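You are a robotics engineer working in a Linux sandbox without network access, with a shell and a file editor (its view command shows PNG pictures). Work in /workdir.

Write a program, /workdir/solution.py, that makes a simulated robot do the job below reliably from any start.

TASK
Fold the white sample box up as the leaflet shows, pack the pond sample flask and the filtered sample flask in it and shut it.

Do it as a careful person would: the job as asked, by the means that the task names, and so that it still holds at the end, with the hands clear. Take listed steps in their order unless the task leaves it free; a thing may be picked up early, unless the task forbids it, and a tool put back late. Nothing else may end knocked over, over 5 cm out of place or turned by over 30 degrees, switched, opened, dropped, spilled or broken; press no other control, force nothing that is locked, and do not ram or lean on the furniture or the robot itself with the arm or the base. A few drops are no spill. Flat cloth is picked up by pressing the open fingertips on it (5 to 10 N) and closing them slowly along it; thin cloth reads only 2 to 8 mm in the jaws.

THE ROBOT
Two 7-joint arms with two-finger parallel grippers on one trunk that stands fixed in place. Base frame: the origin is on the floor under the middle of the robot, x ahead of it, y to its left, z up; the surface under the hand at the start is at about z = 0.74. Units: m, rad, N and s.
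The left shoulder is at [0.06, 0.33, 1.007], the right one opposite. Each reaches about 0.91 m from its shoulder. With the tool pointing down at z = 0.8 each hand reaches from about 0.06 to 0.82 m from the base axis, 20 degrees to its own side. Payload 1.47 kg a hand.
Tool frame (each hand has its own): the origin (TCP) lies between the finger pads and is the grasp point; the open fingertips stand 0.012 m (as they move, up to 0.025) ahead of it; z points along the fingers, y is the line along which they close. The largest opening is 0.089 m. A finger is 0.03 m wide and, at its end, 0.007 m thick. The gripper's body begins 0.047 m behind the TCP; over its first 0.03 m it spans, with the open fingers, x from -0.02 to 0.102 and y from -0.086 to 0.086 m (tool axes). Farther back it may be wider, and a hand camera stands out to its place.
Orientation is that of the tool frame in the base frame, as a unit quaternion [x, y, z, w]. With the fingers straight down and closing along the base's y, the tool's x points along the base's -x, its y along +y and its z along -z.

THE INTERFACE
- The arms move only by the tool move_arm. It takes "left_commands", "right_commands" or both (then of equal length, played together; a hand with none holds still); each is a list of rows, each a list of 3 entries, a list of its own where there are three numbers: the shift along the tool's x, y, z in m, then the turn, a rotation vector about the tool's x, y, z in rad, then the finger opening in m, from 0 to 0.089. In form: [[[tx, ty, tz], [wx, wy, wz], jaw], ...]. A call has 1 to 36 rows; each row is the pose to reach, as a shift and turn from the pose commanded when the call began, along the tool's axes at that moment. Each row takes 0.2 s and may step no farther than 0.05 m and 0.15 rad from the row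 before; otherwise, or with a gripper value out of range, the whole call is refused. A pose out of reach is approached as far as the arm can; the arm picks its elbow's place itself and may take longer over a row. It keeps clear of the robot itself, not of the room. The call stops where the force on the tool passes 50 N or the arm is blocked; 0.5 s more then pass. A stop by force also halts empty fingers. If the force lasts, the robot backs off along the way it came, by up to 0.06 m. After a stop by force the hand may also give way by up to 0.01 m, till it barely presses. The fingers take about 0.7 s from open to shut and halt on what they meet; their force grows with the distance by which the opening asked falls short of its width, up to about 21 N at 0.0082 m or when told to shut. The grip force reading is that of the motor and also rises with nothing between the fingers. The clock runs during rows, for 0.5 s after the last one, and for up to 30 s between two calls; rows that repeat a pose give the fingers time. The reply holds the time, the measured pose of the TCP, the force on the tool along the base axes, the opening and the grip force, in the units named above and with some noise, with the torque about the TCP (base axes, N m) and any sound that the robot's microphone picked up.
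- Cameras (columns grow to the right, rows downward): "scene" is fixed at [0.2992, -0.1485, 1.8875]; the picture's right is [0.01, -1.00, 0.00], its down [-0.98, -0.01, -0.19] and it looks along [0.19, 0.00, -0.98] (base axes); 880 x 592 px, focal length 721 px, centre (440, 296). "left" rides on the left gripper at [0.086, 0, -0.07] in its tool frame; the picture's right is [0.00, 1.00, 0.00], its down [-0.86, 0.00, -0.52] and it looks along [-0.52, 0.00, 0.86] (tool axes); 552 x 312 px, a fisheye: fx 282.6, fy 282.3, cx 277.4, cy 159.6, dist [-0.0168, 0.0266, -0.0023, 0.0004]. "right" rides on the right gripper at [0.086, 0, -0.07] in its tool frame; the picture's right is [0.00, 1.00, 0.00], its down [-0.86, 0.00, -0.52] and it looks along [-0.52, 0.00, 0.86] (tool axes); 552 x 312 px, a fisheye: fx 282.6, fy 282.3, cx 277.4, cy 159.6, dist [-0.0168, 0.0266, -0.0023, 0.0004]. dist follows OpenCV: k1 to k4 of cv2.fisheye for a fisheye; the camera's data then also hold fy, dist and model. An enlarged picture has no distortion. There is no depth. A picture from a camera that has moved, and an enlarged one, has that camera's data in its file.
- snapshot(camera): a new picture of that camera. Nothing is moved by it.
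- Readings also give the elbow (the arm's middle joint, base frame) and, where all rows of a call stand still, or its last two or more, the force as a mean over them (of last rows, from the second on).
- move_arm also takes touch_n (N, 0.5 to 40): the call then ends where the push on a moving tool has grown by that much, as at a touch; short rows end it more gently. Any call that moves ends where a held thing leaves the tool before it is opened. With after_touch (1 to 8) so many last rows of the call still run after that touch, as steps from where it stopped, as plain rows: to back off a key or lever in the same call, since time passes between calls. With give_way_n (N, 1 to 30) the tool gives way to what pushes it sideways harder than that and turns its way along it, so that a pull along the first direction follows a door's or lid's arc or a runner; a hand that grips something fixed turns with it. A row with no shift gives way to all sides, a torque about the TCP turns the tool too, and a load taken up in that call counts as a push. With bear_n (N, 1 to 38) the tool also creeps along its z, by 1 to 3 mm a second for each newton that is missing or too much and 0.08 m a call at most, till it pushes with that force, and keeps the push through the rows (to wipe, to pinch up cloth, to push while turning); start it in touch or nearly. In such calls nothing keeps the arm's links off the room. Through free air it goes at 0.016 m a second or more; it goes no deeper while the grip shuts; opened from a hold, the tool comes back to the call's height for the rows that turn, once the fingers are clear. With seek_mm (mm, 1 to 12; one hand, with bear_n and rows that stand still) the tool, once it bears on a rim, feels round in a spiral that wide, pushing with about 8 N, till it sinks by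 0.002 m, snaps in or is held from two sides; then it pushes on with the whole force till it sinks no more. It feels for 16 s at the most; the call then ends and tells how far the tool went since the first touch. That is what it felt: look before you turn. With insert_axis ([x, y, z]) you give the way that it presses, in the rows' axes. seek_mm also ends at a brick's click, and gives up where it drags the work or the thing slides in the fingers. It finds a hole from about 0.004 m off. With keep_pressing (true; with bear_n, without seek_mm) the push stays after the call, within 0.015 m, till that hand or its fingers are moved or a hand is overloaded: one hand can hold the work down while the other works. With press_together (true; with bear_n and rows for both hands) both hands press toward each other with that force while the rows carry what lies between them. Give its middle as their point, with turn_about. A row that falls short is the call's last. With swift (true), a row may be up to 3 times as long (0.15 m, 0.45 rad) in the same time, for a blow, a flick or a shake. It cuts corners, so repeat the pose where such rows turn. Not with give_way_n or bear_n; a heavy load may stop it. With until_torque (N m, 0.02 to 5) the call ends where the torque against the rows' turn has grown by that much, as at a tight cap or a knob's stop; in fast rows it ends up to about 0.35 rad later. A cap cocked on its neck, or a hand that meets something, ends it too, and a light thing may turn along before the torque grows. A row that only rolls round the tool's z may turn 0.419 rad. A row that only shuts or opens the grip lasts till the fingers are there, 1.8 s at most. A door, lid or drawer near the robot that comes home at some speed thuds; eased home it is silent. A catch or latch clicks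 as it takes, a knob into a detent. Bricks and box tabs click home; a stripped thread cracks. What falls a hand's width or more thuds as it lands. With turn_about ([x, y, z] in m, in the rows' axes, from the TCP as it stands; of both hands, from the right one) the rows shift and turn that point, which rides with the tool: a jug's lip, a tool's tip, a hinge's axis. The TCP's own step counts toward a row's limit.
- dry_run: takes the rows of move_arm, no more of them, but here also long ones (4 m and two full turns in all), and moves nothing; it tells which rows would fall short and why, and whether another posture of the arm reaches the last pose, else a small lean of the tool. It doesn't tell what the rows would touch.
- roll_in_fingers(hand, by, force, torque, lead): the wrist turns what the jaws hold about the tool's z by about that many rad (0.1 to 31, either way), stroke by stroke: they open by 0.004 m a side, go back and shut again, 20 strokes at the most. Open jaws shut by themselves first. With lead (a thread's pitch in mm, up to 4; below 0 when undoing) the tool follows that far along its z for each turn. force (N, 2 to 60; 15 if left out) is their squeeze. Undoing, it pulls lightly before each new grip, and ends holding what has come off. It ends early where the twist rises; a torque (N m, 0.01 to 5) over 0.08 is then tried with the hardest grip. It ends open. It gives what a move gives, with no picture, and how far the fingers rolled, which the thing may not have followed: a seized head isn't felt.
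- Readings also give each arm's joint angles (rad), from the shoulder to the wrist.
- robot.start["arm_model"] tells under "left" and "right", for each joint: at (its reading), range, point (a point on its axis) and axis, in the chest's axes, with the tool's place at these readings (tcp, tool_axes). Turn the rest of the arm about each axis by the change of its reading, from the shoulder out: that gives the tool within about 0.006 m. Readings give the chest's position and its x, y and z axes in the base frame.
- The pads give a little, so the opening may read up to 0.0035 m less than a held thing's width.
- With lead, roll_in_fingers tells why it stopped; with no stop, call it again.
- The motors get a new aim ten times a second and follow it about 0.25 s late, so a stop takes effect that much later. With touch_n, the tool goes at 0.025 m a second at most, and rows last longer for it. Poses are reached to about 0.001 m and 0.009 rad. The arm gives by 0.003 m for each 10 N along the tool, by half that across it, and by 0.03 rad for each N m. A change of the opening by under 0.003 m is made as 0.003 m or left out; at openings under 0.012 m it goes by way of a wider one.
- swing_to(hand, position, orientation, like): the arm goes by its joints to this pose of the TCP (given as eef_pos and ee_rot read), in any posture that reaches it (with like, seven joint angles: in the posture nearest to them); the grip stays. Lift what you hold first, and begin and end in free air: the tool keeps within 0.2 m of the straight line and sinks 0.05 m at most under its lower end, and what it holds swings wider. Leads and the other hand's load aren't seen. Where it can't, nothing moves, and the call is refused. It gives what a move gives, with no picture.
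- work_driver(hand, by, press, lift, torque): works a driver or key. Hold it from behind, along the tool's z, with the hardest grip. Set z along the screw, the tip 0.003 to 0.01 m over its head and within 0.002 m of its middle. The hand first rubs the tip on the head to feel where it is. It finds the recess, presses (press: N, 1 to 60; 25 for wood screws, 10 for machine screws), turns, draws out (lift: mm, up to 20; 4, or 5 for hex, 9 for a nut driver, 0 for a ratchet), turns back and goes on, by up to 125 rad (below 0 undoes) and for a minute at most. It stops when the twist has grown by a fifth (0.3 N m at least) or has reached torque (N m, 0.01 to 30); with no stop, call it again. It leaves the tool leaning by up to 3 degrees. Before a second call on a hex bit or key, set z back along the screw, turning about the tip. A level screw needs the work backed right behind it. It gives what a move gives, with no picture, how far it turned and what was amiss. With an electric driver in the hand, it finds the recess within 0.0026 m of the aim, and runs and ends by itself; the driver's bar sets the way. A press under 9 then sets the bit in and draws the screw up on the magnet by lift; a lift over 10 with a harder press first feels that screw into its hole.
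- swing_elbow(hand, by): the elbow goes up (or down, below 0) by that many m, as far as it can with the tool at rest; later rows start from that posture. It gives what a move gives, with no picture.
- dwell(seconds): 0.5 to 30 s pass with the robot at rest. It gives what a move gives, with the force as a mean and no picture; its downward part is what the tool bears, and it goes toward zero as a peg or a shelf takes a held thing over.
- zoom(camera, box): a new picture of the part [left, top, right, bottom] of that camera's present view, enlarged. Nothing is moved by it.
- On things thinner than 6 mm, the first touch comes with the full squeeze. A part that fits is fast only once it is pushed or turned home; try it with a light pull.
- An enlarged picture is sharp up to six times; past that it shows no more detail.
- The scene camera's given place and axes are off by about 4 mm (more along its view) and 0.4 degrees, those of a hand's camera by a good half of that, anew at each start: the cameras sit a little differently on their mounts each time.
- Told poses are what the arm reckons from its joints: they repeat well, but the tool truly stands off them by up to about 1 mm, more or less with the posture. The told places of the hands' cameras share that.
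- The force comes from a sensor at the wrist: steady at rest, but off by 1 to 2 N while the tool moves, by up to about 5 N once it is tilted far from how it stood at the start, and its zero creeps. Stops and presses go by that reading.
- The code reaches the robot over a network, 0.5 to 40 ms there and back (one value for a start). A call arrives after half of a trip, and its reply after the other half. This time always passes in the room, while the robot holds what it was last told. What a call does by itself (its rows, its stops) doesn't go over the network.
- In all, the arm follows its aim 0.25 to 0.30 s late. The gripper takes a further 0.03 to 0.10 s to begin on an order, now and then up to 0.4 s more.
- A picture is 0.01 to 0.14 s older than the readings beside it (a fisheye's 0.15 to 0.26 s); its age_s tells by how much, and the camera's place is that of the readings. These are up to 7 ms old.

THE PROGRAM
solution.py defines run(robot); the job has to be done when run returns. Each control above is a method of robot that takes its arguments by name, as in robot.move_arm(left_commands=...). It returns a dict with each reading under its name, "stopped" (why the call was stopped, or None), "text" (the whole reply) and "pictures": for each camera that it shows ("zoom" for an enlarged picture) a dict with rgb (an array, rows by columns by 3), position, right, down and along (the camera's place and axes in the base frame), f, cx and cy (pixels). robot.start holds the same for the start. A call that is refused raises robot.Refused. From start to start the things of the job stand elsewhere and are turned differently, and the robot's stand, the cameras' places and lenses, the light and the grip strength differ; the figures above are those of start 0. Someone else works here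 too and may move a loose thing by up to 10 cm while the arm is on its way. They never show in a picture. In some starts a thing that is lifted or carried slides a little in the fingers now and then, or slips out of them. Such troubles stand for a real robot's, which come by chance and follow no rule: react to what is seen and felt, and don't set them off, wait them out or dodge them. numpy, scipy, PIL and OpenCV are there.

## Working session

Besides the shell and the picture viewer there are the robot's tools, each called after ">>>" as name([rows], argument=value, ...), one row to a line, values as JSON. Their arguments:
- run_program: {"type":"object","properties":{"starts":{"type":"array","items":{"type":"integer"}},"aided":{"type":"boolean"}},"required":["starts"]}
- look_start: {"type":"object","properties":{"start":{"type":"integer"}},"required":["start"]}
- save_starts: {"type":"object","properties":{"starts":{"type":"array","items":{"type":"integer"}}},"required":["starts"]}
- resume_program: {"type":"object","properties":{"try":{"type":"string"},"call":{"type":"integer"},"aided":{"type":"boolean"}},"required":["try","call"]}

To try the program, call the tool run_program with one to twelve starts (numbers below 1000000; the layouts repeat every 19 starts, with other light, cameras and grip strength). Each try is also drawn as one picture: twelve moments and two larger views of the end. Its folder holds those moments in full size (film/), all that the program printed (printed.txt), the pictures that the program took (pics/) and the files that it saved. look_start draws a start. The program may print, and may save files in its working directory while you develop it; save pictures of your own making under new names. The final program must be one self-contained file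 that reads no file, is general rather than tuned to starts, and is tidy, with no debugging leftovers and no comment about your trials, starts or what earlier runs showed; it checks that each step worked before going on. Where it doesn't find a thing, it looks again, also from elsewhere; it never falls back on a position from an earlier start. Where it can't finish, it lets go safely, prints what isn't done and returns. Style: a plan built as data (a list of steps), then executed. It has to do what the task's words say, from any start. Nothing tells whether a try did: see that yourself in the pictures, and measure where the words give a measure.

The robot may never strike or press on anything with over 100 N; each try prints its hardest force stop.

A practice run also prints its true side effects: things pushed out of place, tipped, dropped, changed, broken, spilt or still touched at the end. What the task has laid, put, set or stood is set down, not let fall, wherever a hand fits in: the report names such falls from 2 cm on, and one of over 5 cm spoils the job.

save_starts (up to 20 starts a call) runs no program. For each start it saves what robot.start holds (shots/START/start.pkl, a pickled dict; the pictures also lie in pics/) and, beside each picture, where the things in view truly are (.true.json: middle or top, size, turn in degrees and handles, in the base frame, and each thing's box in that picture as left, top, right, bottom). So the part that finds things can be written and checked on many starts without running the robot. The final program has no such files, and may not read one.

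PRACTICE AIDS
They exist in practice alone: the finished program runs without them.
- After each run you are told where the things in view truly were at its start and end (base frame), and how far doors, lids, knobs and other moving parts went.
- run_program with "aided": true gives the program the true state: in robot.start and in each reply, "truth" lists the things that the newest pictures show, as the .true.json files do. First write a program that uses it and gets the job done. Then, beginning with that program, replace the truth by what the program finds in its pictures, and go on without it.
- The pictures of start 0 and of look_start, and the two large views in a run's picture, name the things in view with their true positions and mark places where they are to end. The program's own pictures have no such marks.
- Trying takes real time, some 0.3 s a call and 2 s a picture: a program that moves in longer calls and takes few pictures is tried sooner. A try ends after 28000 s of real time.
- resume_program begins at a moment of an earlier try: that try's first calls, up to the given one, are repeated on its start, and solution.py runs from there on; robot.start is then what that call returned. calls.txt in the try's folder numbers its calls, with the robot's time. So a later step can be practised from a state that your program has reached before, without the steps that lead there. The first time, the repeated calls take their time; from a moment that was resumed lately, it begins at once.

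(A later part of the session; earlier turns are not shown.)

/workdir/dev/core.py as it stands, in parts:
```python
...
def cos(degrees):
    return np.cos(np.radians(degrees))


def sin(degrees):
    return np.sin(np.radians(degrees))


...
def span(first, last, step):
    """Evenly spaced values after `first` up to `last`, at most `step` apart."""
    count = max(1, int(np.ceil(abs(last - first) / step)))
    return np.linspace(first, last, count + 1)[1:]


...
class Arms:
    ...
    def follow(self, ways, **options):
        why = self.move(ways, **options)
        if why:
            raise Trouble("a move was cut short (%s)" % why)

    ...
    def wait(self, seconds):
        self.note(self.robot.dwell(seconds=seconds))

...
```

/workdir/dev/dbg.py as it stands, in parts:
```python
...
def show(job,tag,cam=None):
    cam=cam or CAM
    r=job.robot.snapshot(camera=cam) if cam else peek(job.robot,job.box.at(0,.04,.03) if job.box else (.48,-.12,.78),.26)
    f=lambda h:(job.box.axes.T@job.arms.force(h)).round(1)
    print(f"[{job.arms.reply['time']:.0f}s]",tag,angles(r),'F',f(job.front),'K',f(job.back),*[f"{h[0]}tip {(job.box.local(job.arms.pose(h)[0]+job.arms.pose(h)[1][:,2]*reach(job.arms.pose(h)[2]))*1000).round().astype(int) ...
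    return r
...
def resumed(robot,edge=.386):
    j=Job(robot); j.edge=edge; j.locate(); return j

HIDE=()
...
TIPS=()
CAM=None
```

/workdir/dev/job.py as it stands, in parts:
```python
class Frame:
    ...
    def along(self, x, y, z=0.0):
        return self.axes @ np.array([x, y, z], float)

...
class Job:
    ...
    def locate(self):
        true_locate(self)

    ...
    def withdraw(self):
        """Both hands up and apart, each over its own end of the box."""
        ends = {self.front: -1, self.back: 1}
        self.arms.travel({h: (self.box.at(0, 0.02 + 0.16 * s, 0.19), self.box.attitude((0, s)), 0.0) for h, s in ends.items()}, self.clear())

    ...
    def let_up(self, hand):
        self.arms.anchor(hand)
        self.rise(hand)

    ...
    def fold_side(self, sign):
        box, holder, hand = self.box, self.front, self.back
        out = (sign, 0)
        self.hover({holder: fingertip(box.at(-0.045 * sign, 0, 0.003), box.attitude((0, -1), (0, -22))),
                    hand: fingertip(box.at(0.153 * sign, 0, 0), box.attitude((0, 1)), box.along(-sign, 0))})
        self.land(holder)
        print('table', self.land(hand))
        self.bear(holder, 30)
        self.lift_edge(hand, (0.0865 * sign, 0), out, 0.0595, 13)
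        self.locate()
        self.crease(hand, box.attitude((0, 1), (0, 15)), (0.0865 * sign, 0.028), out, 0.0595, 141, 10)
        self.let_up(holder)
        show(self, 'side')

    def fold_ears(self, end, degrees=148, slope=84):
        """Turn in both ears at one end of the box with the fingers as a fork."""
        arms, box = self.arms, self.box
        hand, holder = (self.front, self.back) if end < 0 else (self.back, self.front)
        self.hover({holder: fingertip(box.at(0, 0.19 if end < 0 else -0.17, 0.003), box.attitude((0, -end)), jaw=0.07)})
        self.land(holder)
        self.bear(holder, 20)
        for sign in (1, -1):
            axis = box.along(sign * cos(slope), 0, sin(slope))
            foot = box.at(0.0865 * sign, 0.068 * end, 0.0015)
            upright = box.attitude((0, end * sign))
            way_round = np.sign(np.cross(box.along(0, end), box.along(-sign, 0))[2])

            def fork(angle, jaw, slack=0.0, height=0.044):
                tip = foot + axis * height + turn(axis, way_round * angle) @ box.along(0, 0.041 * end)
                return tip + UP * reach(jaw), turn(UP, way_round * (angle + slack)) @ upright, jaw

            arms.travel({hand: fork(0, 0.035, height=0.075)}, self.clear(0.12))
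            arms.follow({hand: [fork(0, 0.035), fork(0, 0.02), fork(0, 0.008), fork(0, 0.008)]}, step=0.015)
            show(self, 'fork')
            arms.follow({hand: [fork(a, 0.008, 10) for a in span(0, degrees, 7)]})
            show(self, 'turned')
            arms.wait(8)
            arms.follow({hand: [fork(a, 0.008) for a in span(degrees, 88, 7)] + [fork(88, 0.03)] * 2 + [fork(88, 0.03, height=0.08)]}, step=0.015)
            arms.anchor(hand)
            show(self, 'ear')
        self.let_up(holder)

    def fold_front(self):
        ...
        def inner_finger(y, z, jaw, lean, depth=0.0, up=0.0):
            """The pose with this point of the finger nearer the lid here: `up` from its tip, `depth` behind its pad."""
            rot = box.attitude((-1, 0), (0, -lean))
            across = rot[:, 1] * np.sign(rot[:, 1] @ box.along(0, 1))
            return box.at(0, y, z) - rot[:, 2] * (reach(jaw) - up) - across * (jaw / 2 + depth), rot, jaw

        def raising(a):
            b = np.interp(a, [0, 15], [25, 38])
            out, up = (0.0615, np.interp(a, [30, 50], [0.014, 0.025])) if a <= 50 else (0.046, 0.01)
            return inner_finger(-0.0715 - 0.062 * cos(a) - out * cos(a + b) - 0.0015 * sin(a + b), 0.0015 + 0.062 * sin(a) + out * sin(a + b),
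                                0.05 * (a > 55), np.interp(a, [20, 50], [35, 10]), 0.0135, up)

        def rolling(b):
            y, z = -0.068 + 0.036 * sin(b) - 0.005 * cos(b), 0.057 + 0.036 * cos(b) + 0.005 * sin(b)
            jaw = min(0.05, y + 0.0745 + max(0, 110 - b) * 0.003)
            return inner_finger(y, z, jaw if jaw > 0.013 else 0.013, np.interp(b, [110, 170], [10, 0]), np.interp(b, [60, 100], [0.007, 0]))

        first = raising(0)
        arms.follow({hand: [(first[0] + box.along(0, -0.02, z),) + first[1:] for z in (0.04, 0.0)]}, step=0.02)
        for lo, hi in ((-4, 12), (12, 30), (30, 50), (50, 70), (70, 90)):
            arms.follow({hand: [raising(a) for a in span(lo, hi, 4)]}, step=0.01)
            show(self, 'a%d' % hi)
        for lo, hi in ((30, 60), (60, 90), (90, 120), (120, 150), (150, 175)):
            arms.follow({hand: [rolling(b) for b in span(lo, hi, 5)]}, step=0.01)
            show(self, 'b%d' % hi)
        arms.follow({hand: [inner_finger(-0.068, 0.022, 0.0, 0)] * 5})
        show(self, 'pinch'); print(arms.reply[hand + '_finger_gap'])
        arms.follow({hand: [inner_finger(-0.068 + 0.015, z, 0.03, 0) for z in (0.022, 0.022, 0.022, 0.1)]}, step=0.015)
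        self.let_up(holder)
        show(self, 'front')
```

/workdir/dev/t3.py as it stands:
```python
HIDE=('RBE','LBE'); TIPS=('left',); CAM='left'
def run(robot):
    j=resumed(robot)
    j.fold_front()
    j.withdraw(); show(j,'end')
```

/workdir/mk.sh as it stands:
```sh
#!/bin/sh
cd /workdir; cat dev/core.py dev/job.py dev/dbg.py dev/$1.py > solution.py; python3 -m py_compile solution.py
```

View /workdir/a.png

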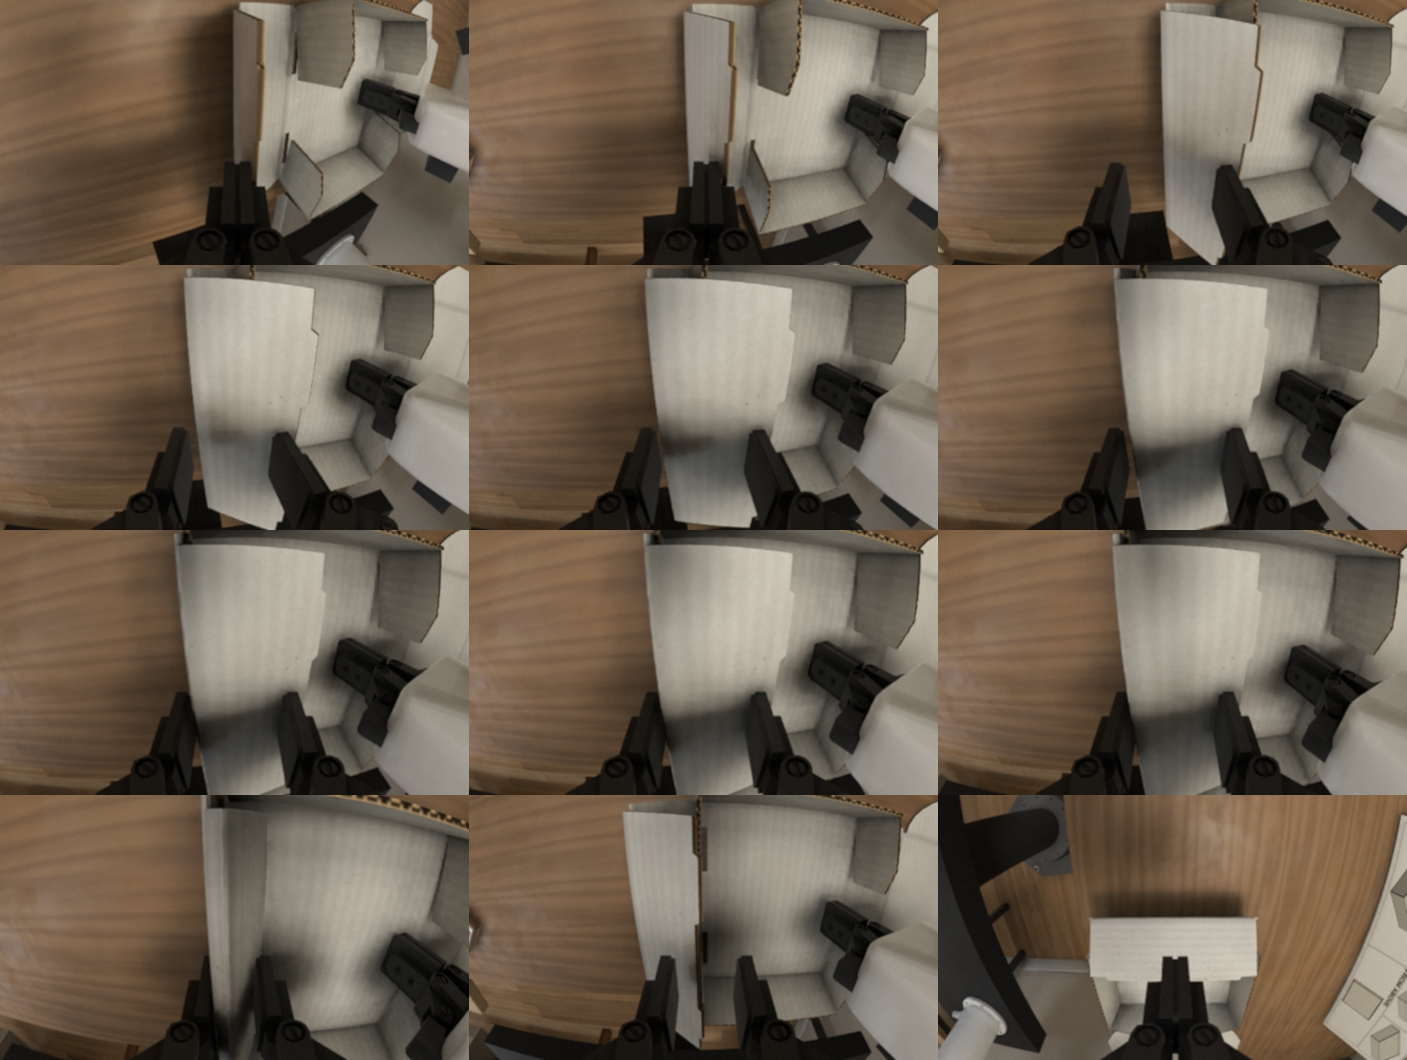

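```bash
cd /workdir && python3 - <<'E'
s=open('dev/job.py').read()
a=s.index("        def raising"); b=s.index("        self.let_up(holder)\n        show(self, 'front')")
s=s[:a]+'''        def raising(a):
            b = np.interp(a, [0, 15], [25, 42])
            return inner_finger(-0.0715 - 0.062 * cos(a) - 0.0615 * cos(a + b), 0.0015 + 0.062 * sin(a) + 0.0615 * sin(a + b),
                                0.0, np.interp(a, [20, 45], [35, 15]), 0.0135, 0.015)

        def kneeing(a):
            return inner_finger(-0.0715 - 0.064 * cos(a) - 0.0015, 0.0015 + 0.064 * sin(a), 0.0, 10, 0.0135, 0.018)

        def rolling(b):
            y, z = -0.069 + 0.037 * sin(b) - 0.002 * cos(b), np.interp(b, [100, 160], [0.067, 0.063]) + 0.037 * cos(b) + 0.002 * sin(b)
            jaw = max(0.013, min(0.05, y + 0.073))
            return inner_finger(y, z, jaw, np.interp(b, [110, 170], [10, 0]), np.interp(b, [60, 100], [0.007, 0]))

        first = raising(0)
        arms.follow({hand: [(first[0] + box.along(0, -0.02, z),) + first[1:] for z in (0.04, 0.0)]}, step=0.02)
        arms.follow({hand: [raising(a) for a in span(-4, 45, 4)]}, step=0.01)
        show(self, 'a45')
        arms.follow({hand: [kneeing(a) for a in span(25, 60, 5)]}, step=0.01)
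        show(self, 'a60')
        arms.follow({hand: [kneeing(a) for a in span(60, 91, 5)]}, step=0.01)
        arms.wait(3)
        show(self, 'a90')
        arms.follow({hand: [inner_finger(-0.076, 0.06, 0, 10, 0.007), inner_finger(-0.071, 0.07, 0, 10, 0.007), rolling(55)[:2] + (0.05,)]}, step=0.005)
        show(self, 'b55')
        for lo, hi in ((55, 90), (90, 110), (110, 130), (130, 150), (150, 170)):
            arms.follow({hand: [rolling(b) for b in span(lo, hi, 4)]}, step=0.01)
            show(self, 'b%d' % hi)
        for _ in range(2):
            arms.follow({hand: [inner_finger(-0.068, 0.027, 0.0, 0)] * 6})
            show(self, 'pinch'); print(arms.reply[hand + '_grasp_force'])
        arms.follow({hand: [inner_finger(-0.068 + 0.015, z, 0.03, 0) for z in (0.027, 0.027, 0.027, 0.1)]}, step=0.015)
'''+s[b:]
open('dev/job.py','w').write(s)
E
sed -i "s/HIDE=('RBE','LBE')/HIDE=('RBE','LBE','LS')/" dev/t3.py; sed -i "s/'F',f(job.front),'K',f(job.back),/*[x for n,h in (('F',job.front),('K',job.back)) if not TIPS or h in TIPS for x in (n,f(h))],/" dev/dbg.py; ./mk.sh t3
```

```text
(no output)
```

>>> resume_program(try="021_start1", call=137, aided=true)

```text
start 1: the program crashed; ended at 340 s after 41 calls; force stops 1, the hardest at 52 N; side effects: sample box is still touched; sample box inner is still touched; picture: runs/026_start1/film.png
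truly, at the start (base frame, m): white sample box middle [0.579, -0.029, 0.741], turned 144.0 degrees; pond sample flask middle [0.485, 0.226, 0.749], turned 130.0 degrees; white sample box inside top [0.578, -0.03, 0.743], turned 144.0 degrees; filtered sample flask middle [0.749, 0.177, 0.749], turned -43.0 degrees; white sample box lid middle [0.464, -0.189, 0.741], turned to -0.0 degrees (shut 90.0, open 0.0); white sample box right lid wing middle [0.377, -0.131, 0.741], turned to 0.0 degrees (shut 90.0, open 0.0); white sample box back wall middle [0.52, -0.111, 0.741], turned to -0.0 degrees (shut 90.0, open 0.0); white sample box right back ear middle [0.428, -0.041, 0.741], turned to 0.0 degrees (shut 90.0, open 0.0); white sample box lid flap middle [0.411, -0.263, 0.741], turned to -0.0 degrees (shut 90.0, open 0.0); white sample box left lid wing middle [0.547, -0.252, 0.741], turned to 0.0 degrees (shut 90.0, open 0.0); white sample box right side middle [0.484, 0.039, 0.741], turned to -0.0 degrees (shut 90.0, open 0.0); white sample box left back ear middle [0.616, -0.175, 0.741], turned to 0.0 degrees (shut 90.0, open 0.0); white sample box left side middle [0.673, -0.096, 0.741], turned to -0.0 degrees (shut 90.0, open 0.0); white sample box front wall middle [0.638, 0.054, 0.741], turned to -0.0 degrees (shut 90.0, open 0.0); white sample box right front ear middle [0.541, 0.118, 0.741], turned to -0.0 degrees (shut 90.0, open 0.0); white sample box wall top middle [0.657, 0.081, 0.741], turned to -0.0 degrees (shut 90.0, open 0.0)
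truly, at the end (base frame, m): white sample box middle [0.512, -0.167, 0.741], turned 179.0 degrees; pond sample flask middle [0.485, 0.226, 0.749], turned 130.0 degrees; white sample box inside top [0.512, -0.169, 0.743], turned 179.0 degrees; filtered sample flask middle [0.749, 0.177, 0.749], turned -43.0 degrees; white sample box wall top middle [0.513, -0.1, 0.804], turned to 20.0 degrees (shut 90.0, open 0.0); white sample box inner wall middle [0.513, -0.131, 0.807], turned to 65.2 degrees (shut 90.0, open 0.0); white sample box back wall middle [0.511, -0.268, 0.741], turned to 0.0 degrees (shut 90.0, open 0.0); white sample box front wall middle [0.513, -0.097, 0.771], turned to 93.5 degrees (shut 90.0, open 0.0); white sample box right back ear middle [0.449, -0.235, 0.776], turned to 88.2 degrees (shut 90.0, open 0.0); white sample box left back ear middle [0.574, -0.237, 0.776], turned to 87.9 degrees (shut 90.0, open 0.0); white sample box right front ear middle [0.449, -0.108, 0.775], turned to 110.5 degrees (shut 90.0, open 0.0); white sample box left front ear middle [0.578, -0.109, 0.776], turned to 109.0 degrees (shut 90.0, open 0.0); white sample box right side middle [0.421, -0.166, 0.771], turned to 80.0 degrees (shut 90.0, open 0.0); white sample box left side middle [0.604, -0.168, 0.771], turned to 79.6 degrees (shut 90.0, open 0.0); white sample box lid middle [0.51, -0.364, 0.741], turned to -0.0 degrees (shut 90.0, open 0.0); white sample box right lid wing middle [0.406, -0.366, 0.742], turned to 0.1 degrees (shut 90.0, open 0.0)
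truly, parts that move: white sample box lid turns from 90 (shut) to 0 (open) degrees: -0 at the start, -0.1 to -0 on the way, -0 at the end; white sample box right lid wing turns from 90 (shut) to 0 (open) degrees: 0 at the start, 0 to 0.1 on the way, 0.1 at the end; white sample box back wall turns from 90 (shut) to 0 (open) degrees: -0 at the start, -0 to 0.2 on the way, 0 at the end; white sample box right back ear turns from 90 (shut) to 0 (open) degrees: 0 at the start, 0 to 88.3 on the way, 88.2 at the end; white sample box lid flap turns from 90 (shut) to 0 (open) degrees: -0 at the start, -0 to 0.1 on the way, 0.1 at the end; white sample box left lid wing turns from 90 (shut) to 0 (open) degrees: 0 at the start, 0 to 0.1 on the way, 0.1 at the end; white sample box right side turns from 90 (shut) to 0 (open) degrees: -0 at the start, -0 to 80 on the way, 80 at the end; white sample box left back ear turns from 90 (shut) to 0 (open) degrees: 0 at the start, 0 to 88 on the way, 87.9 at the end
[306s] in RS=79 RFE=88 LFE=88 @0.509,-0.165 180 F [  3.4 -15.    7.2] ltip [   0 -200    0] err [ -1 -10   1] j0
[311s] pivot RS=79 RFE=88 LFE=88 WT=10 IW=52 @0.510,-0.166 180 F [ 3.4 -8.4  9.6] ltip [  -1 -170   51] err [-1 -5  4] j0
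[313s] rest RS=79 RFE=88 LFE=88 IW=22 @0.510,-0.166 180 F [-0.   0.1 -0.1] ltip [   1 -205   52] err [0 0 0] j0
[319s] a45 RS=79 RFE=88 LFE=88 FW=42 WT=9 IW=42 @0.510,-0.166 180 F [ 0.6 -2.1  0.4] ltip [   0 -128   88] err [-1 -1  0] j0
[322s] a60 RS=79 RFE=88 LFE=88 FW=38 WT=12 IW=88 @0.511,-0.166 180 F [  5.3 -19.1  14. ] ltip [  -3 -126   42] err [ -3 -11   5] j0
[328s] a90 RS=79 RFE=92 LFE=92 FW=91 WT=8 IW=65 @0.511,-0.167 179 F [ 0.8 -1.2 17.3] ltip [ -3 -78  59] err [-3  4 13] j0
[331s] b55 RS=79 RFE=89 LFE=89 FW=87 WT=4 IW=58 @0.511,-0.167 179 F [-0.5 -0.5  0.2] ltip [  0 -64  88] err [0 0 0] j50
[334s] b90 RS=79 RFE=91 LFE=91 FW=90 WT=7 IW=77 @0.511,-0.166 179 F [ 1.1 -0.3  5.3] ltip [  0 -53  69] err [0 1 4] j40
[335s] b110 RS=78 RFE=115 LFE=117 FW=95 WT=11 IW=78 @0.511,-0.166 179 F [ 6.9 -6.2 15.7] ltip [  0 -52  63] err [ 0  1 10] j43
[337s] b130 RS=79 RFE=116 LFE=118 FW=95 WT=15 IW=75 @0.511,-0.166 179 F [10.8 -7.9 30.5] ltip [  0 -52  63] err [ 0  4 22] j40
[339s] b150 RS=80 RFE=118 LFE=120 FW=95 WT=24 IW=66 @0.511,-0.167 179 F [15.2 -8.2 43.4] ltip [  0 -52  64] err [ 0  8 32] j31
   stop: stopped in row 3 (left hand): the force on the tool passed its limit at 52 N (the readings are from after the stop); the commanded pose is now the mea [[0.693, 0.651, 0.084, 1.531, -0.003, 0.913, 0.752]]
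Traceback (most recent call last):
  File "solution.py", line 525, in run
    j.fold_front()
    ~~~~~~~~~~~~^^
  File "solution.py", line 424, in fold_front
    arms.follow({hand: [rolling(b) for b in span(lo, hi, 4)]}, step=0.01)
    ~~~~~~~~~~~^^^^^^^^^^^^^^^^^^^^^^^^^^^^^^^^^^^^^^^^^^^^^^^^^^^^^^^^^^
  File "solution.py", line 129, in follow
    raise Trouble("a move was cut short (%s)" % why)
<run_path>.Trouble: a move was cut short (stopped in row 3 (left hand): the force on the tool passed its limit at 52 N (the readings are from after the stop); the commanded pose is now the measured one)
```

```bash
cd /workdir && grep -h "held\|rest\|RS=1[4-9]" runs/01[2-4]*/printed.txt | cut -c1-150 | head -50
```

```text
20 [-19.1   1.2  13.7] [12.1  1.3 -0.3] RS=15 box=[0.537, -0.065, 0.741] -172.0 t0
  rest [-0.3  0.1 -0.1] RS=43 box=[0.538, -0.064, 0.741] -173.0 t0
  rest [-0.2  0.   0.1] RS=53 box=[0.538, -0.064, 0.741] -173.0 t0
  rest [-0.2  0.  -0.3] RS=64 box=[0.538, -0.064, 0.741] -173.0 t0
150 [6.9 1.4 9.8] RS=143 RFE=-16 RBE=-16 box=[0.538, -0.064, 0.741] -173.0 t0
  rest [-0.  -0.1 -0.3] RS=75 RFE=-4 RBE=-4 box=[0.538, -0.064, 0.741] -173.0 t0
165 [12.6  4.3 19.4] RS=155 RFE=-57 RBE=-57 box=[0.538, -0.064, 0.741] -173.0 t0
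  rest [-0.4 -0.  -0.3] RS=84 RFE=-31 RBE=-31 box=[0.538, -0.064, 0.741] -173.0 t0
165 [3.5 1.2 9.1] RS=158 RFE=-67 RBE=-67 box=[0.538, -0.064, 0.741] -173.0 t0
held 20 s [2.6 1.3 7.9] RS=158 RFE=-69 RBE=-69 box=[0.538, -0.064, 0.741] -173.0 t0
  rest [-0.6  0.2 -0.1] RS=94 RFE=-39 RBE=-39 box=[0.538, -0.064, 0.741] -173.0 t0
178 [12.5  4.7 23.2] RS=162 RFE=-79 RBE=-79 box=[0.538, -0.064, 0.741] -173.0 t0
held 20 s [12.1  4.  23.2] RS=162 RFE=-79 RBE=-79 box=[0.538, -0.064, 0.741] -173.0 t0
  rest [-0.4  0.3  0.3] RS=97 RFE=-45 RBE=-45 box=[0.538, -0.064, 0.741] -173.0 t0
held 0 [2.6 1.3 3.4] RS=135 RFE=-2 RBE=-2 box=[0.538, -0.064, 0.741] -173.0 t0
  rest [-0.   0.4  0. ] RS=70 RFE=-1 RBE=-1 box=[0.538, -0.064, 0.741] -173.0 t0
held 0 [2.1 1.4 3.3] RS=135 RFE=-2 RBE=-2 box=[0.538, -0.064, 0.741] -173.0 t0
  rest [0.1 0.3 0. ] RS=74 RFE=-1 RBE=-1 box=[0.538, -0.064, 0.741] -173.0 t0
held 0 [1.8 0.4 2.8] RS=135 RFE=-1 RBE=-1 box=[0.538, -0.064, 0.741] -173.0 t0
  rest [-0.3 -0.2 -0.2] RS=76 RFE=-1 RBE=-1 box=[0.538, -0.064, 0.741] -173.0 t0
held 3 [ 2.3 -0.7  2. ] RS=135 RFE=-1 RBE=-1 box=[0.538, -0.064, 0.741] -173.0 t0
  rest [-0.2  0.  -0.4] RS=79 RFE=-1 RBE=-1 box=[0.538, -0.064, 0.741] -173.0 t0
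held 6 [2.6 1.2 3.2] RS=136 RFE=-3 RBE=-3 box=[0.538, -0.064, 0.741] -173.0 t0
  rest [-0.5  0.3  0. ] RS=81 RFE=-1 RBE=-1 box=[0.538, -0.064, 0.741] -173.0 t0
held 12 [2.8 1.  3. ] RS=136 RFE=-3 RBE=-3 box=[0.538, -0.064, 0.741] -173.0 t0
  rest [-0.5  0.1 -0.1] RS=81 RFE=-1 RBE=-1 box=[0.538, -0.064, 0.741] -173.0 t0
held 25 [2.6 1.  2.5] RS=136 RFE=-2 RBE=-2 box=[0.538, -0.064, 0.741] -173.0 t0
  rest [-0.5  0.3  0. ] RS=81 RFE=-1 RBE=-1 box=[0.538, -0.064, 0.741] -173.0 t0
held 30 [2.2 0.8 2.9] RS=136 RFE=-3 RBE=-3 box=[0.538, -0.064, 0.741] -173.0 t0
  rest [-0.2  0.3  0. ] RS=81 RFE=-1 RBE=-1 box=[0.538, -0.064, 0.741] -173.0 t0
held 60 [2.1 1.  3.2] RS=136 RFE=-3 RBE=-3 box=[0.538, -0.064, 0.741] -173.0 t0
  rest [-0.3 -0.2 -0.3] RS=81 RFE=-1 RBE=-1 box=[0.538, -0.064, 0.741] -173.0 t0
```

```bash
cd /workdir && python3 - <<'E'
s=open('dev/job.py').read()
s=s.replace("out, 0.0595, 141, 10)","out, 0.0595, 151, 10)").replace("degrees=148, slope=84","degrees=146, slope=87")
a=s.index("        def raising"); b=s.index("        for lo, hi in ((55, 90)")
s=s[:a]+'''        def raising(a):
            b = np.interp(a, [0, 15], [25, 42])
            out, up = (0.0615, 0.015) if a <= 45 else (0.052, 0.01)
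            return inner_finger(-0.0715 - 0.062 * cos(a) - out * cos(a + b), 0.0015 + 0.062 * sin(a) + out * sin(a + b),
                                0.0, np.interp(a, [20, 45], [35, 12]), np.interp(a, [50, 80], [0.0135, 0.007]), up)

        def kneeing(a):
            return inner_finger(-0.0715 - 0.064 * cos(a) - 0.0015, 0.0015 + 0.064 * sin(a), 0.0, 12, 0.0135, 0.022)

        def rolling(b):
            y, z = -0.071 + 0.037 * sin(b) - 0.002 * cos(b), np.interp(b, [100, 160], [0.067, 0.063]) + 0.037 * cos(b) + 0.002 * sin(b)
            jaw = max(0.013, min(0.055, y + 0.076 + max(0, 100 - b) * 0.001))
            return inner_finger(y, z, jaw, np.interp(b, [110, 170], [10, 0]), np.interp(b, [60, 100], [0.007, 0]))

        first = raising(0)
        arms.follow({hand: [(first[0] + box.along(0, -0.02, z),) + first[1:] for z in (0.04, 0.0)]}, step=0.02)
        arms.follow({hand: [raising(a) for a in span(-4, 80, 4)]}, step=0.01)
        arms.wait(3)
        show(self, 'a80')
        first = kneeing(32)
        arms.follow({hand: [raising(a) for a in span(80, 35, 10)] + [(first[0] + box.along(0, -0.025, z),) + first[1:] for z in (0.06, 0.0)]}, step=0.02)
        show(self, 'out')
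        arms.follow({hand: [kneeing(a) for a in span(30, 60, 5)]}, step=0.01)
        show(self, 'a60')
        arms.follow({hand: [kneeing(a) for a in span(60, 90, 5)]}, step=0.01)
        arms.wait(5)
        show(self, 'a90')
        arms.follow({hand: [inner_finger(-0.077, 0.06, 0, 10, 0.007), inner_finger(-0.072, 0.07, 0, 10, 0.007), rolling(55)]}, step=0.005)
        show(self, 'b55')
'''+s[b:]
open('dev/job.py','w').write(s)
E
cat > dev/t2.py <<'E'
def run(robot):
    global HIDE,TIPS,CAM
    j=resumed(robot)
    for f,a in ((j.fold_side,[-1]),(j.fold_side,[1]),(j.fold_ears,[-1]),(j.fold_ears,[1]),(j.fold_front,[])):
        j.withdraw(); j.locate()
        if not a: HIDE=('RBE','LBE','LS'); TIPS=('left',); CAM='left'
        f(*a)
    j.withdraw(); show(j,'end')
E
./mk.sh t2
```

```text
(no output)
```

>>> resume_program(try="019_start1", call=23, aided=true)

```text
start 1: the program ran to its end; ended at 373 s after 167 calls; force stops 0; side effects: none; picture: runs/027_start1/film.png
truly, at the start (base frame, m): white sample box middle [0.579, -0.029, 0.741], turned 144.0 degrees; pond sample flask middle [0.485, 0.226, 0.749], turned 130.0 degrees; white sample box inside top [0.578, -0.03, 0.743], turned 144.0 degrees; filtered sample flask middle [0.749, 0.177, 0.749], turned -43.0 degrees; white sample box lid middle [0.464, -0.189, 0.741], turned to -0.0 degrees (shut 90.0, open 0.0); white sample box right lid wing middle [0.377, -0.131, 0.741], turned to 0.0 degrees (shut 90.0, open 0.0); white sample box back wall middle [0.52, -0.111, 0.741], turned to -0.0 degrees (shut 90.0, open 0.0); white sample box right back ear middle [0.428, -0.041, 0.741], turned to 0.0 degrees (shut 90.0, open 0.0); white sample box lid flap middle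 [0.411, -0.263, 0.741], turned to -0.0 degrees (shut 90.0, open 0.0); white sample box left lid wing middle [0.547, -0.252, 0.741], turned to 0.0 degrees (shut 90.0, open 0.0); white sample box right side middle [0.484, 0.039, 0.741], turned to -0.0 degrees (shut 90.0, open 0.0); white sample box left back ear middle [0.616, -0.175, 0.741], turned to 0.0 degrees (shut 90.0, open 0.0); white sample box left side middle [0.673, -0.096, 0.741], turned to -0.0 degrees (shut 90.0, open 0.0); white sample box front wall middle [0.638, 0.054, 0.741], turned to -0.0 degrees (shut 90.0, open 0.0); white sample box right front ear middle [0.541, 0.118, 0.741], turned to -0.0 degrees (shut 90.0, open 0.0); white sample box wall top middle [0.657, 0.081, 0.741], turned to -0.0 degrees (shut 90.0, open 0.0)
truly, at the end (base frame, m): white sample box middle [0.51, -0.165, 0.742], turned 179.0 degrees; pond sample flask middle [0.485, 0.226, 0.749], turned 130.0 degrees; white sample box inside top [0.51, -0.167, 0.743], turned 179.0 degrees; filtered sample flask middle [0.749, 0.177, 0.749], turned -43.0 degrees; white sample box inner wall middle [0.51, -0.078, 0.811], turned to 72.3 degrees (shut 90.0, open 0.0); white sample box wall top middle [0.511, -0.055, 0.791], turned to 21.7 degrees (shut 90.0, open 0.0); white sample box front wall middle [0.51, -0.075, 0.765], turned to 51.1 degrees (shut 90.0, open 0.0); white sample box right front ear middle [0.451, -0.094, 0.773], turned to 85.9 degrees (shut 90.0, open 0.0); white sample box left front ear middle [0.57, -0.096, 0.774], turned to 86.7 degrees (shut 90.0, open 0.0); white sample box lid middle [0.508, -0.362, 0.742], turned to -0.0 degrees (shut 90.0, open 0.0); white sample box left back ear middle [0.569,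 -0.236, 0.774], turned to 85.9 degrees (shut 90.0, open 0.0); white sample box right back ear middle [0.45, -0.235, 0.773], turned to 86.0 degrees (shut 90.0, open 0.0); white sample box back wall middle [0.508, -0.266, 0.742], turned to 0.0 degrees (shut 90.0, open 0.0); white sample box left lid wing middle [0.612, -0.366, 0.742], turned to 0.1 degrees (shut 90.0, open 0.0); white sample box right lid wing middle [0.403, -0.364, 0.742], turned to 0.1 degrees (shut 90.0, open 0.0); white sample box lid flap middle [0.507, -0.453, 0.742], turned to 0.1 degrees (shut 90.0, open 0.0)
truly, parts that move: white sample box lid turns from 90 (shut) to 0 (open) degrees: -0 at the start, -0.3 to 0.2 on the way, -0 at the end; white sample box right lid wing turns from 90 (shut) to 0 (open) degrees: 0 at the start, 0 to 0.1 on the way, 0.1 at the end; white sample box back wall turns from 90 (shut) to 0 (open) degrees: -0 at the start, -0.3 to 0.3 on the way, 0 at the end; white sample box right back ear turns from 90 (shut) to 0 (open) degrees: 0 at the start, -23.8 to 146 on the way, 86 at the end; white sample box lid flap turns from 90 (shut) to 0 (open) degrees: -0 at the start, -0 to 0.1 on the way, 0.1 at the end; white sample box left lid wing turns from 90 (shut) to 0 (open) degrees: 0 at the start, 0 to 0.1 on the way, 0.1 at the end; white sample box right side turns from 90 (shut) to 0 (open) degrees: -0 at the start, -0.1 to 144.9 on the way, 86.7 at the end; white sample box left back ear turns from 90 (shut) to 0 (open) degrees: 0 at the start, -13.6 to 145.4 on the way, 85.9 at the end
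180 F [ 5.1 -5.  19.5] K [ 0.2 -0.1  0. ]
[268s] fork RS=83 LS=85 RFE=86 LFE=87 RBE=86 LBE=3 @0.507,-0.164 -180 F [ 4.6 -4.7 19. ] K [-0.2  0.1  0.5]
[274s] turned RS=83 LS=87 RFE=86 LFE=87 RBE=86 LBE=145 @0.507,-0.164 180 F [ 4.4 -4.1 18.7] K [ 0.5 -1.3 -0.7]
[286s] ear RS=83 LS=81 RFE=86 LFE=87 RBE=86 LBE=86 @0.507,-0.165 180 F [ 4.2 -4.  18.7] K [0.5 0.2 0.1]
[313s] in RS=83 RFE=86 LFE=87 @0.509,-0.164 -180 F [  3.3 -15.    6.8] ltip [   0 -200    0] err [ -1 -10   1] j0
[318s] pivot RS=83 RFE=86 LFE=87 WT=10 IW=53 @0.509,-0.164 -180 F [ 2.5 -8.   9.7] ltip [   0 -168   52] err [-1 -4  5] j0
[320s] rest RS=83 RFE=86 LFE=87 IW=22 @0.509,-0.164 -180 F [ 0.2  0.  -0.2] ltip [   0 -205   53] err [0 0 0] j0
[332s] a80 RS=83 RFE=88 LFE=87 FW=78 WT=10 IW=46 @0.509,-0.164 -180 F [ 0.6 -0.9  1.9] ltip [  0 -60  95] err [ 0 -1  0] j0
[335s] out RS=83 RFE=86 LFE=87 FW=12 WT=12 IW=56 @0.509,-0.164 -180 F [ 0.9 -3.2  3.7] ltip [  -1 -162   12] err [ 0 -2  1] j0
[337s] a60 RS=83 RFE=86 LFE=88 FW=42 WT=10 IW=107 @0.511,-0.165 179 F [  6.5 -18.6  17. ] ltip [  -3 -123   39] err [-3 -9  7] j0
[344s] a90 RS=83 RFE=90 LFE=90 FW=90 WT=2 IW=76 @0.511,-0.166 179 F [ 4.2 -2.3 23.5] ltip [ -4 -76  59] err [-3  5 18] j0
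[348s] b55 RS=83 RFE=88 LFE=88 FW=84 WT=2 IW=64 @0.511,-0.165 179 F [-0.2 -0.9 -0.1] ltip [  1 -75  82] err [ 1  1 -2] j54
[350s] b90 RS=83 RFE=90 LFE=90 FW=89 WT=6 IW=86 @0.511,-0.165 179 F [ 1.  -0.6  1.2] ltip [  0 -61  63] err [ 1  1 -1] j52
[352s] b110 RS=83 RFE=91 LFE=91 FW=90 WT=8 IW=102 @0.511,-0.165 179 F [-0.3 -0.6  1.8] ltip [  0 -54  51] err [ 0  1 -1] j41
[354s] b130 RS=83 RFE=90 LFE=90 FW=90 WT=11 IW=108 @0.511,-0.165 179 F [ 1.3  1.4 10.5] ltip [  0 -54  47] err [0 4 7] j35
[356s] b150 RS=83 RFE=90 LFE=90 FW=90 WT=13 IW=114 @0.511,-0.165 179 F [ 3.1  2.  17.9] ltip [  0 -56  45] err [ 0  7 13] j32
[358s] b170 RS=84 RFE=90 LFE=90 FW=90 WT=18 IW=118 @0.511,-0.165 179 F [ 1.8  6.5 18.8] ltip [  0 -58  42] err [ 0 11 15] j28
[360s] pinch RS=85 RFE=90 LFE=90 FW=90 WT=28 IW=119 @0.511,-0.165 179 F [ 2.1  4.2 18.1] ltip [  0 -60  38] err [ 0  8 12] j24
23.9
[362s] pinch RS=87 RFE=90 LFE=90 FW=90 WT=42 IW=125 @0.511,-0.165 179 F [ 1.1  2.8 13.1] ltip [  0 -64  32] err [0 4 6] j15
28.0
[367s] front RS=87 RFE=86 LFE=87 FW=51 WT=22 IW=72 @0.510,-0.165 179 F [-0.2 -0.2 -0.5] ltip [  0 -67  98] err [ 0  1 -2] j30
   !! hands 16 mm apart at 0/17
[373s] end RFE=86 LFE=87 FW=51 WT=22 IW=72 @0.510,-0.165 179 F [-0.5  0.  -0.7] ltip [   0 -141  165] err [0 0 0] j0
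```

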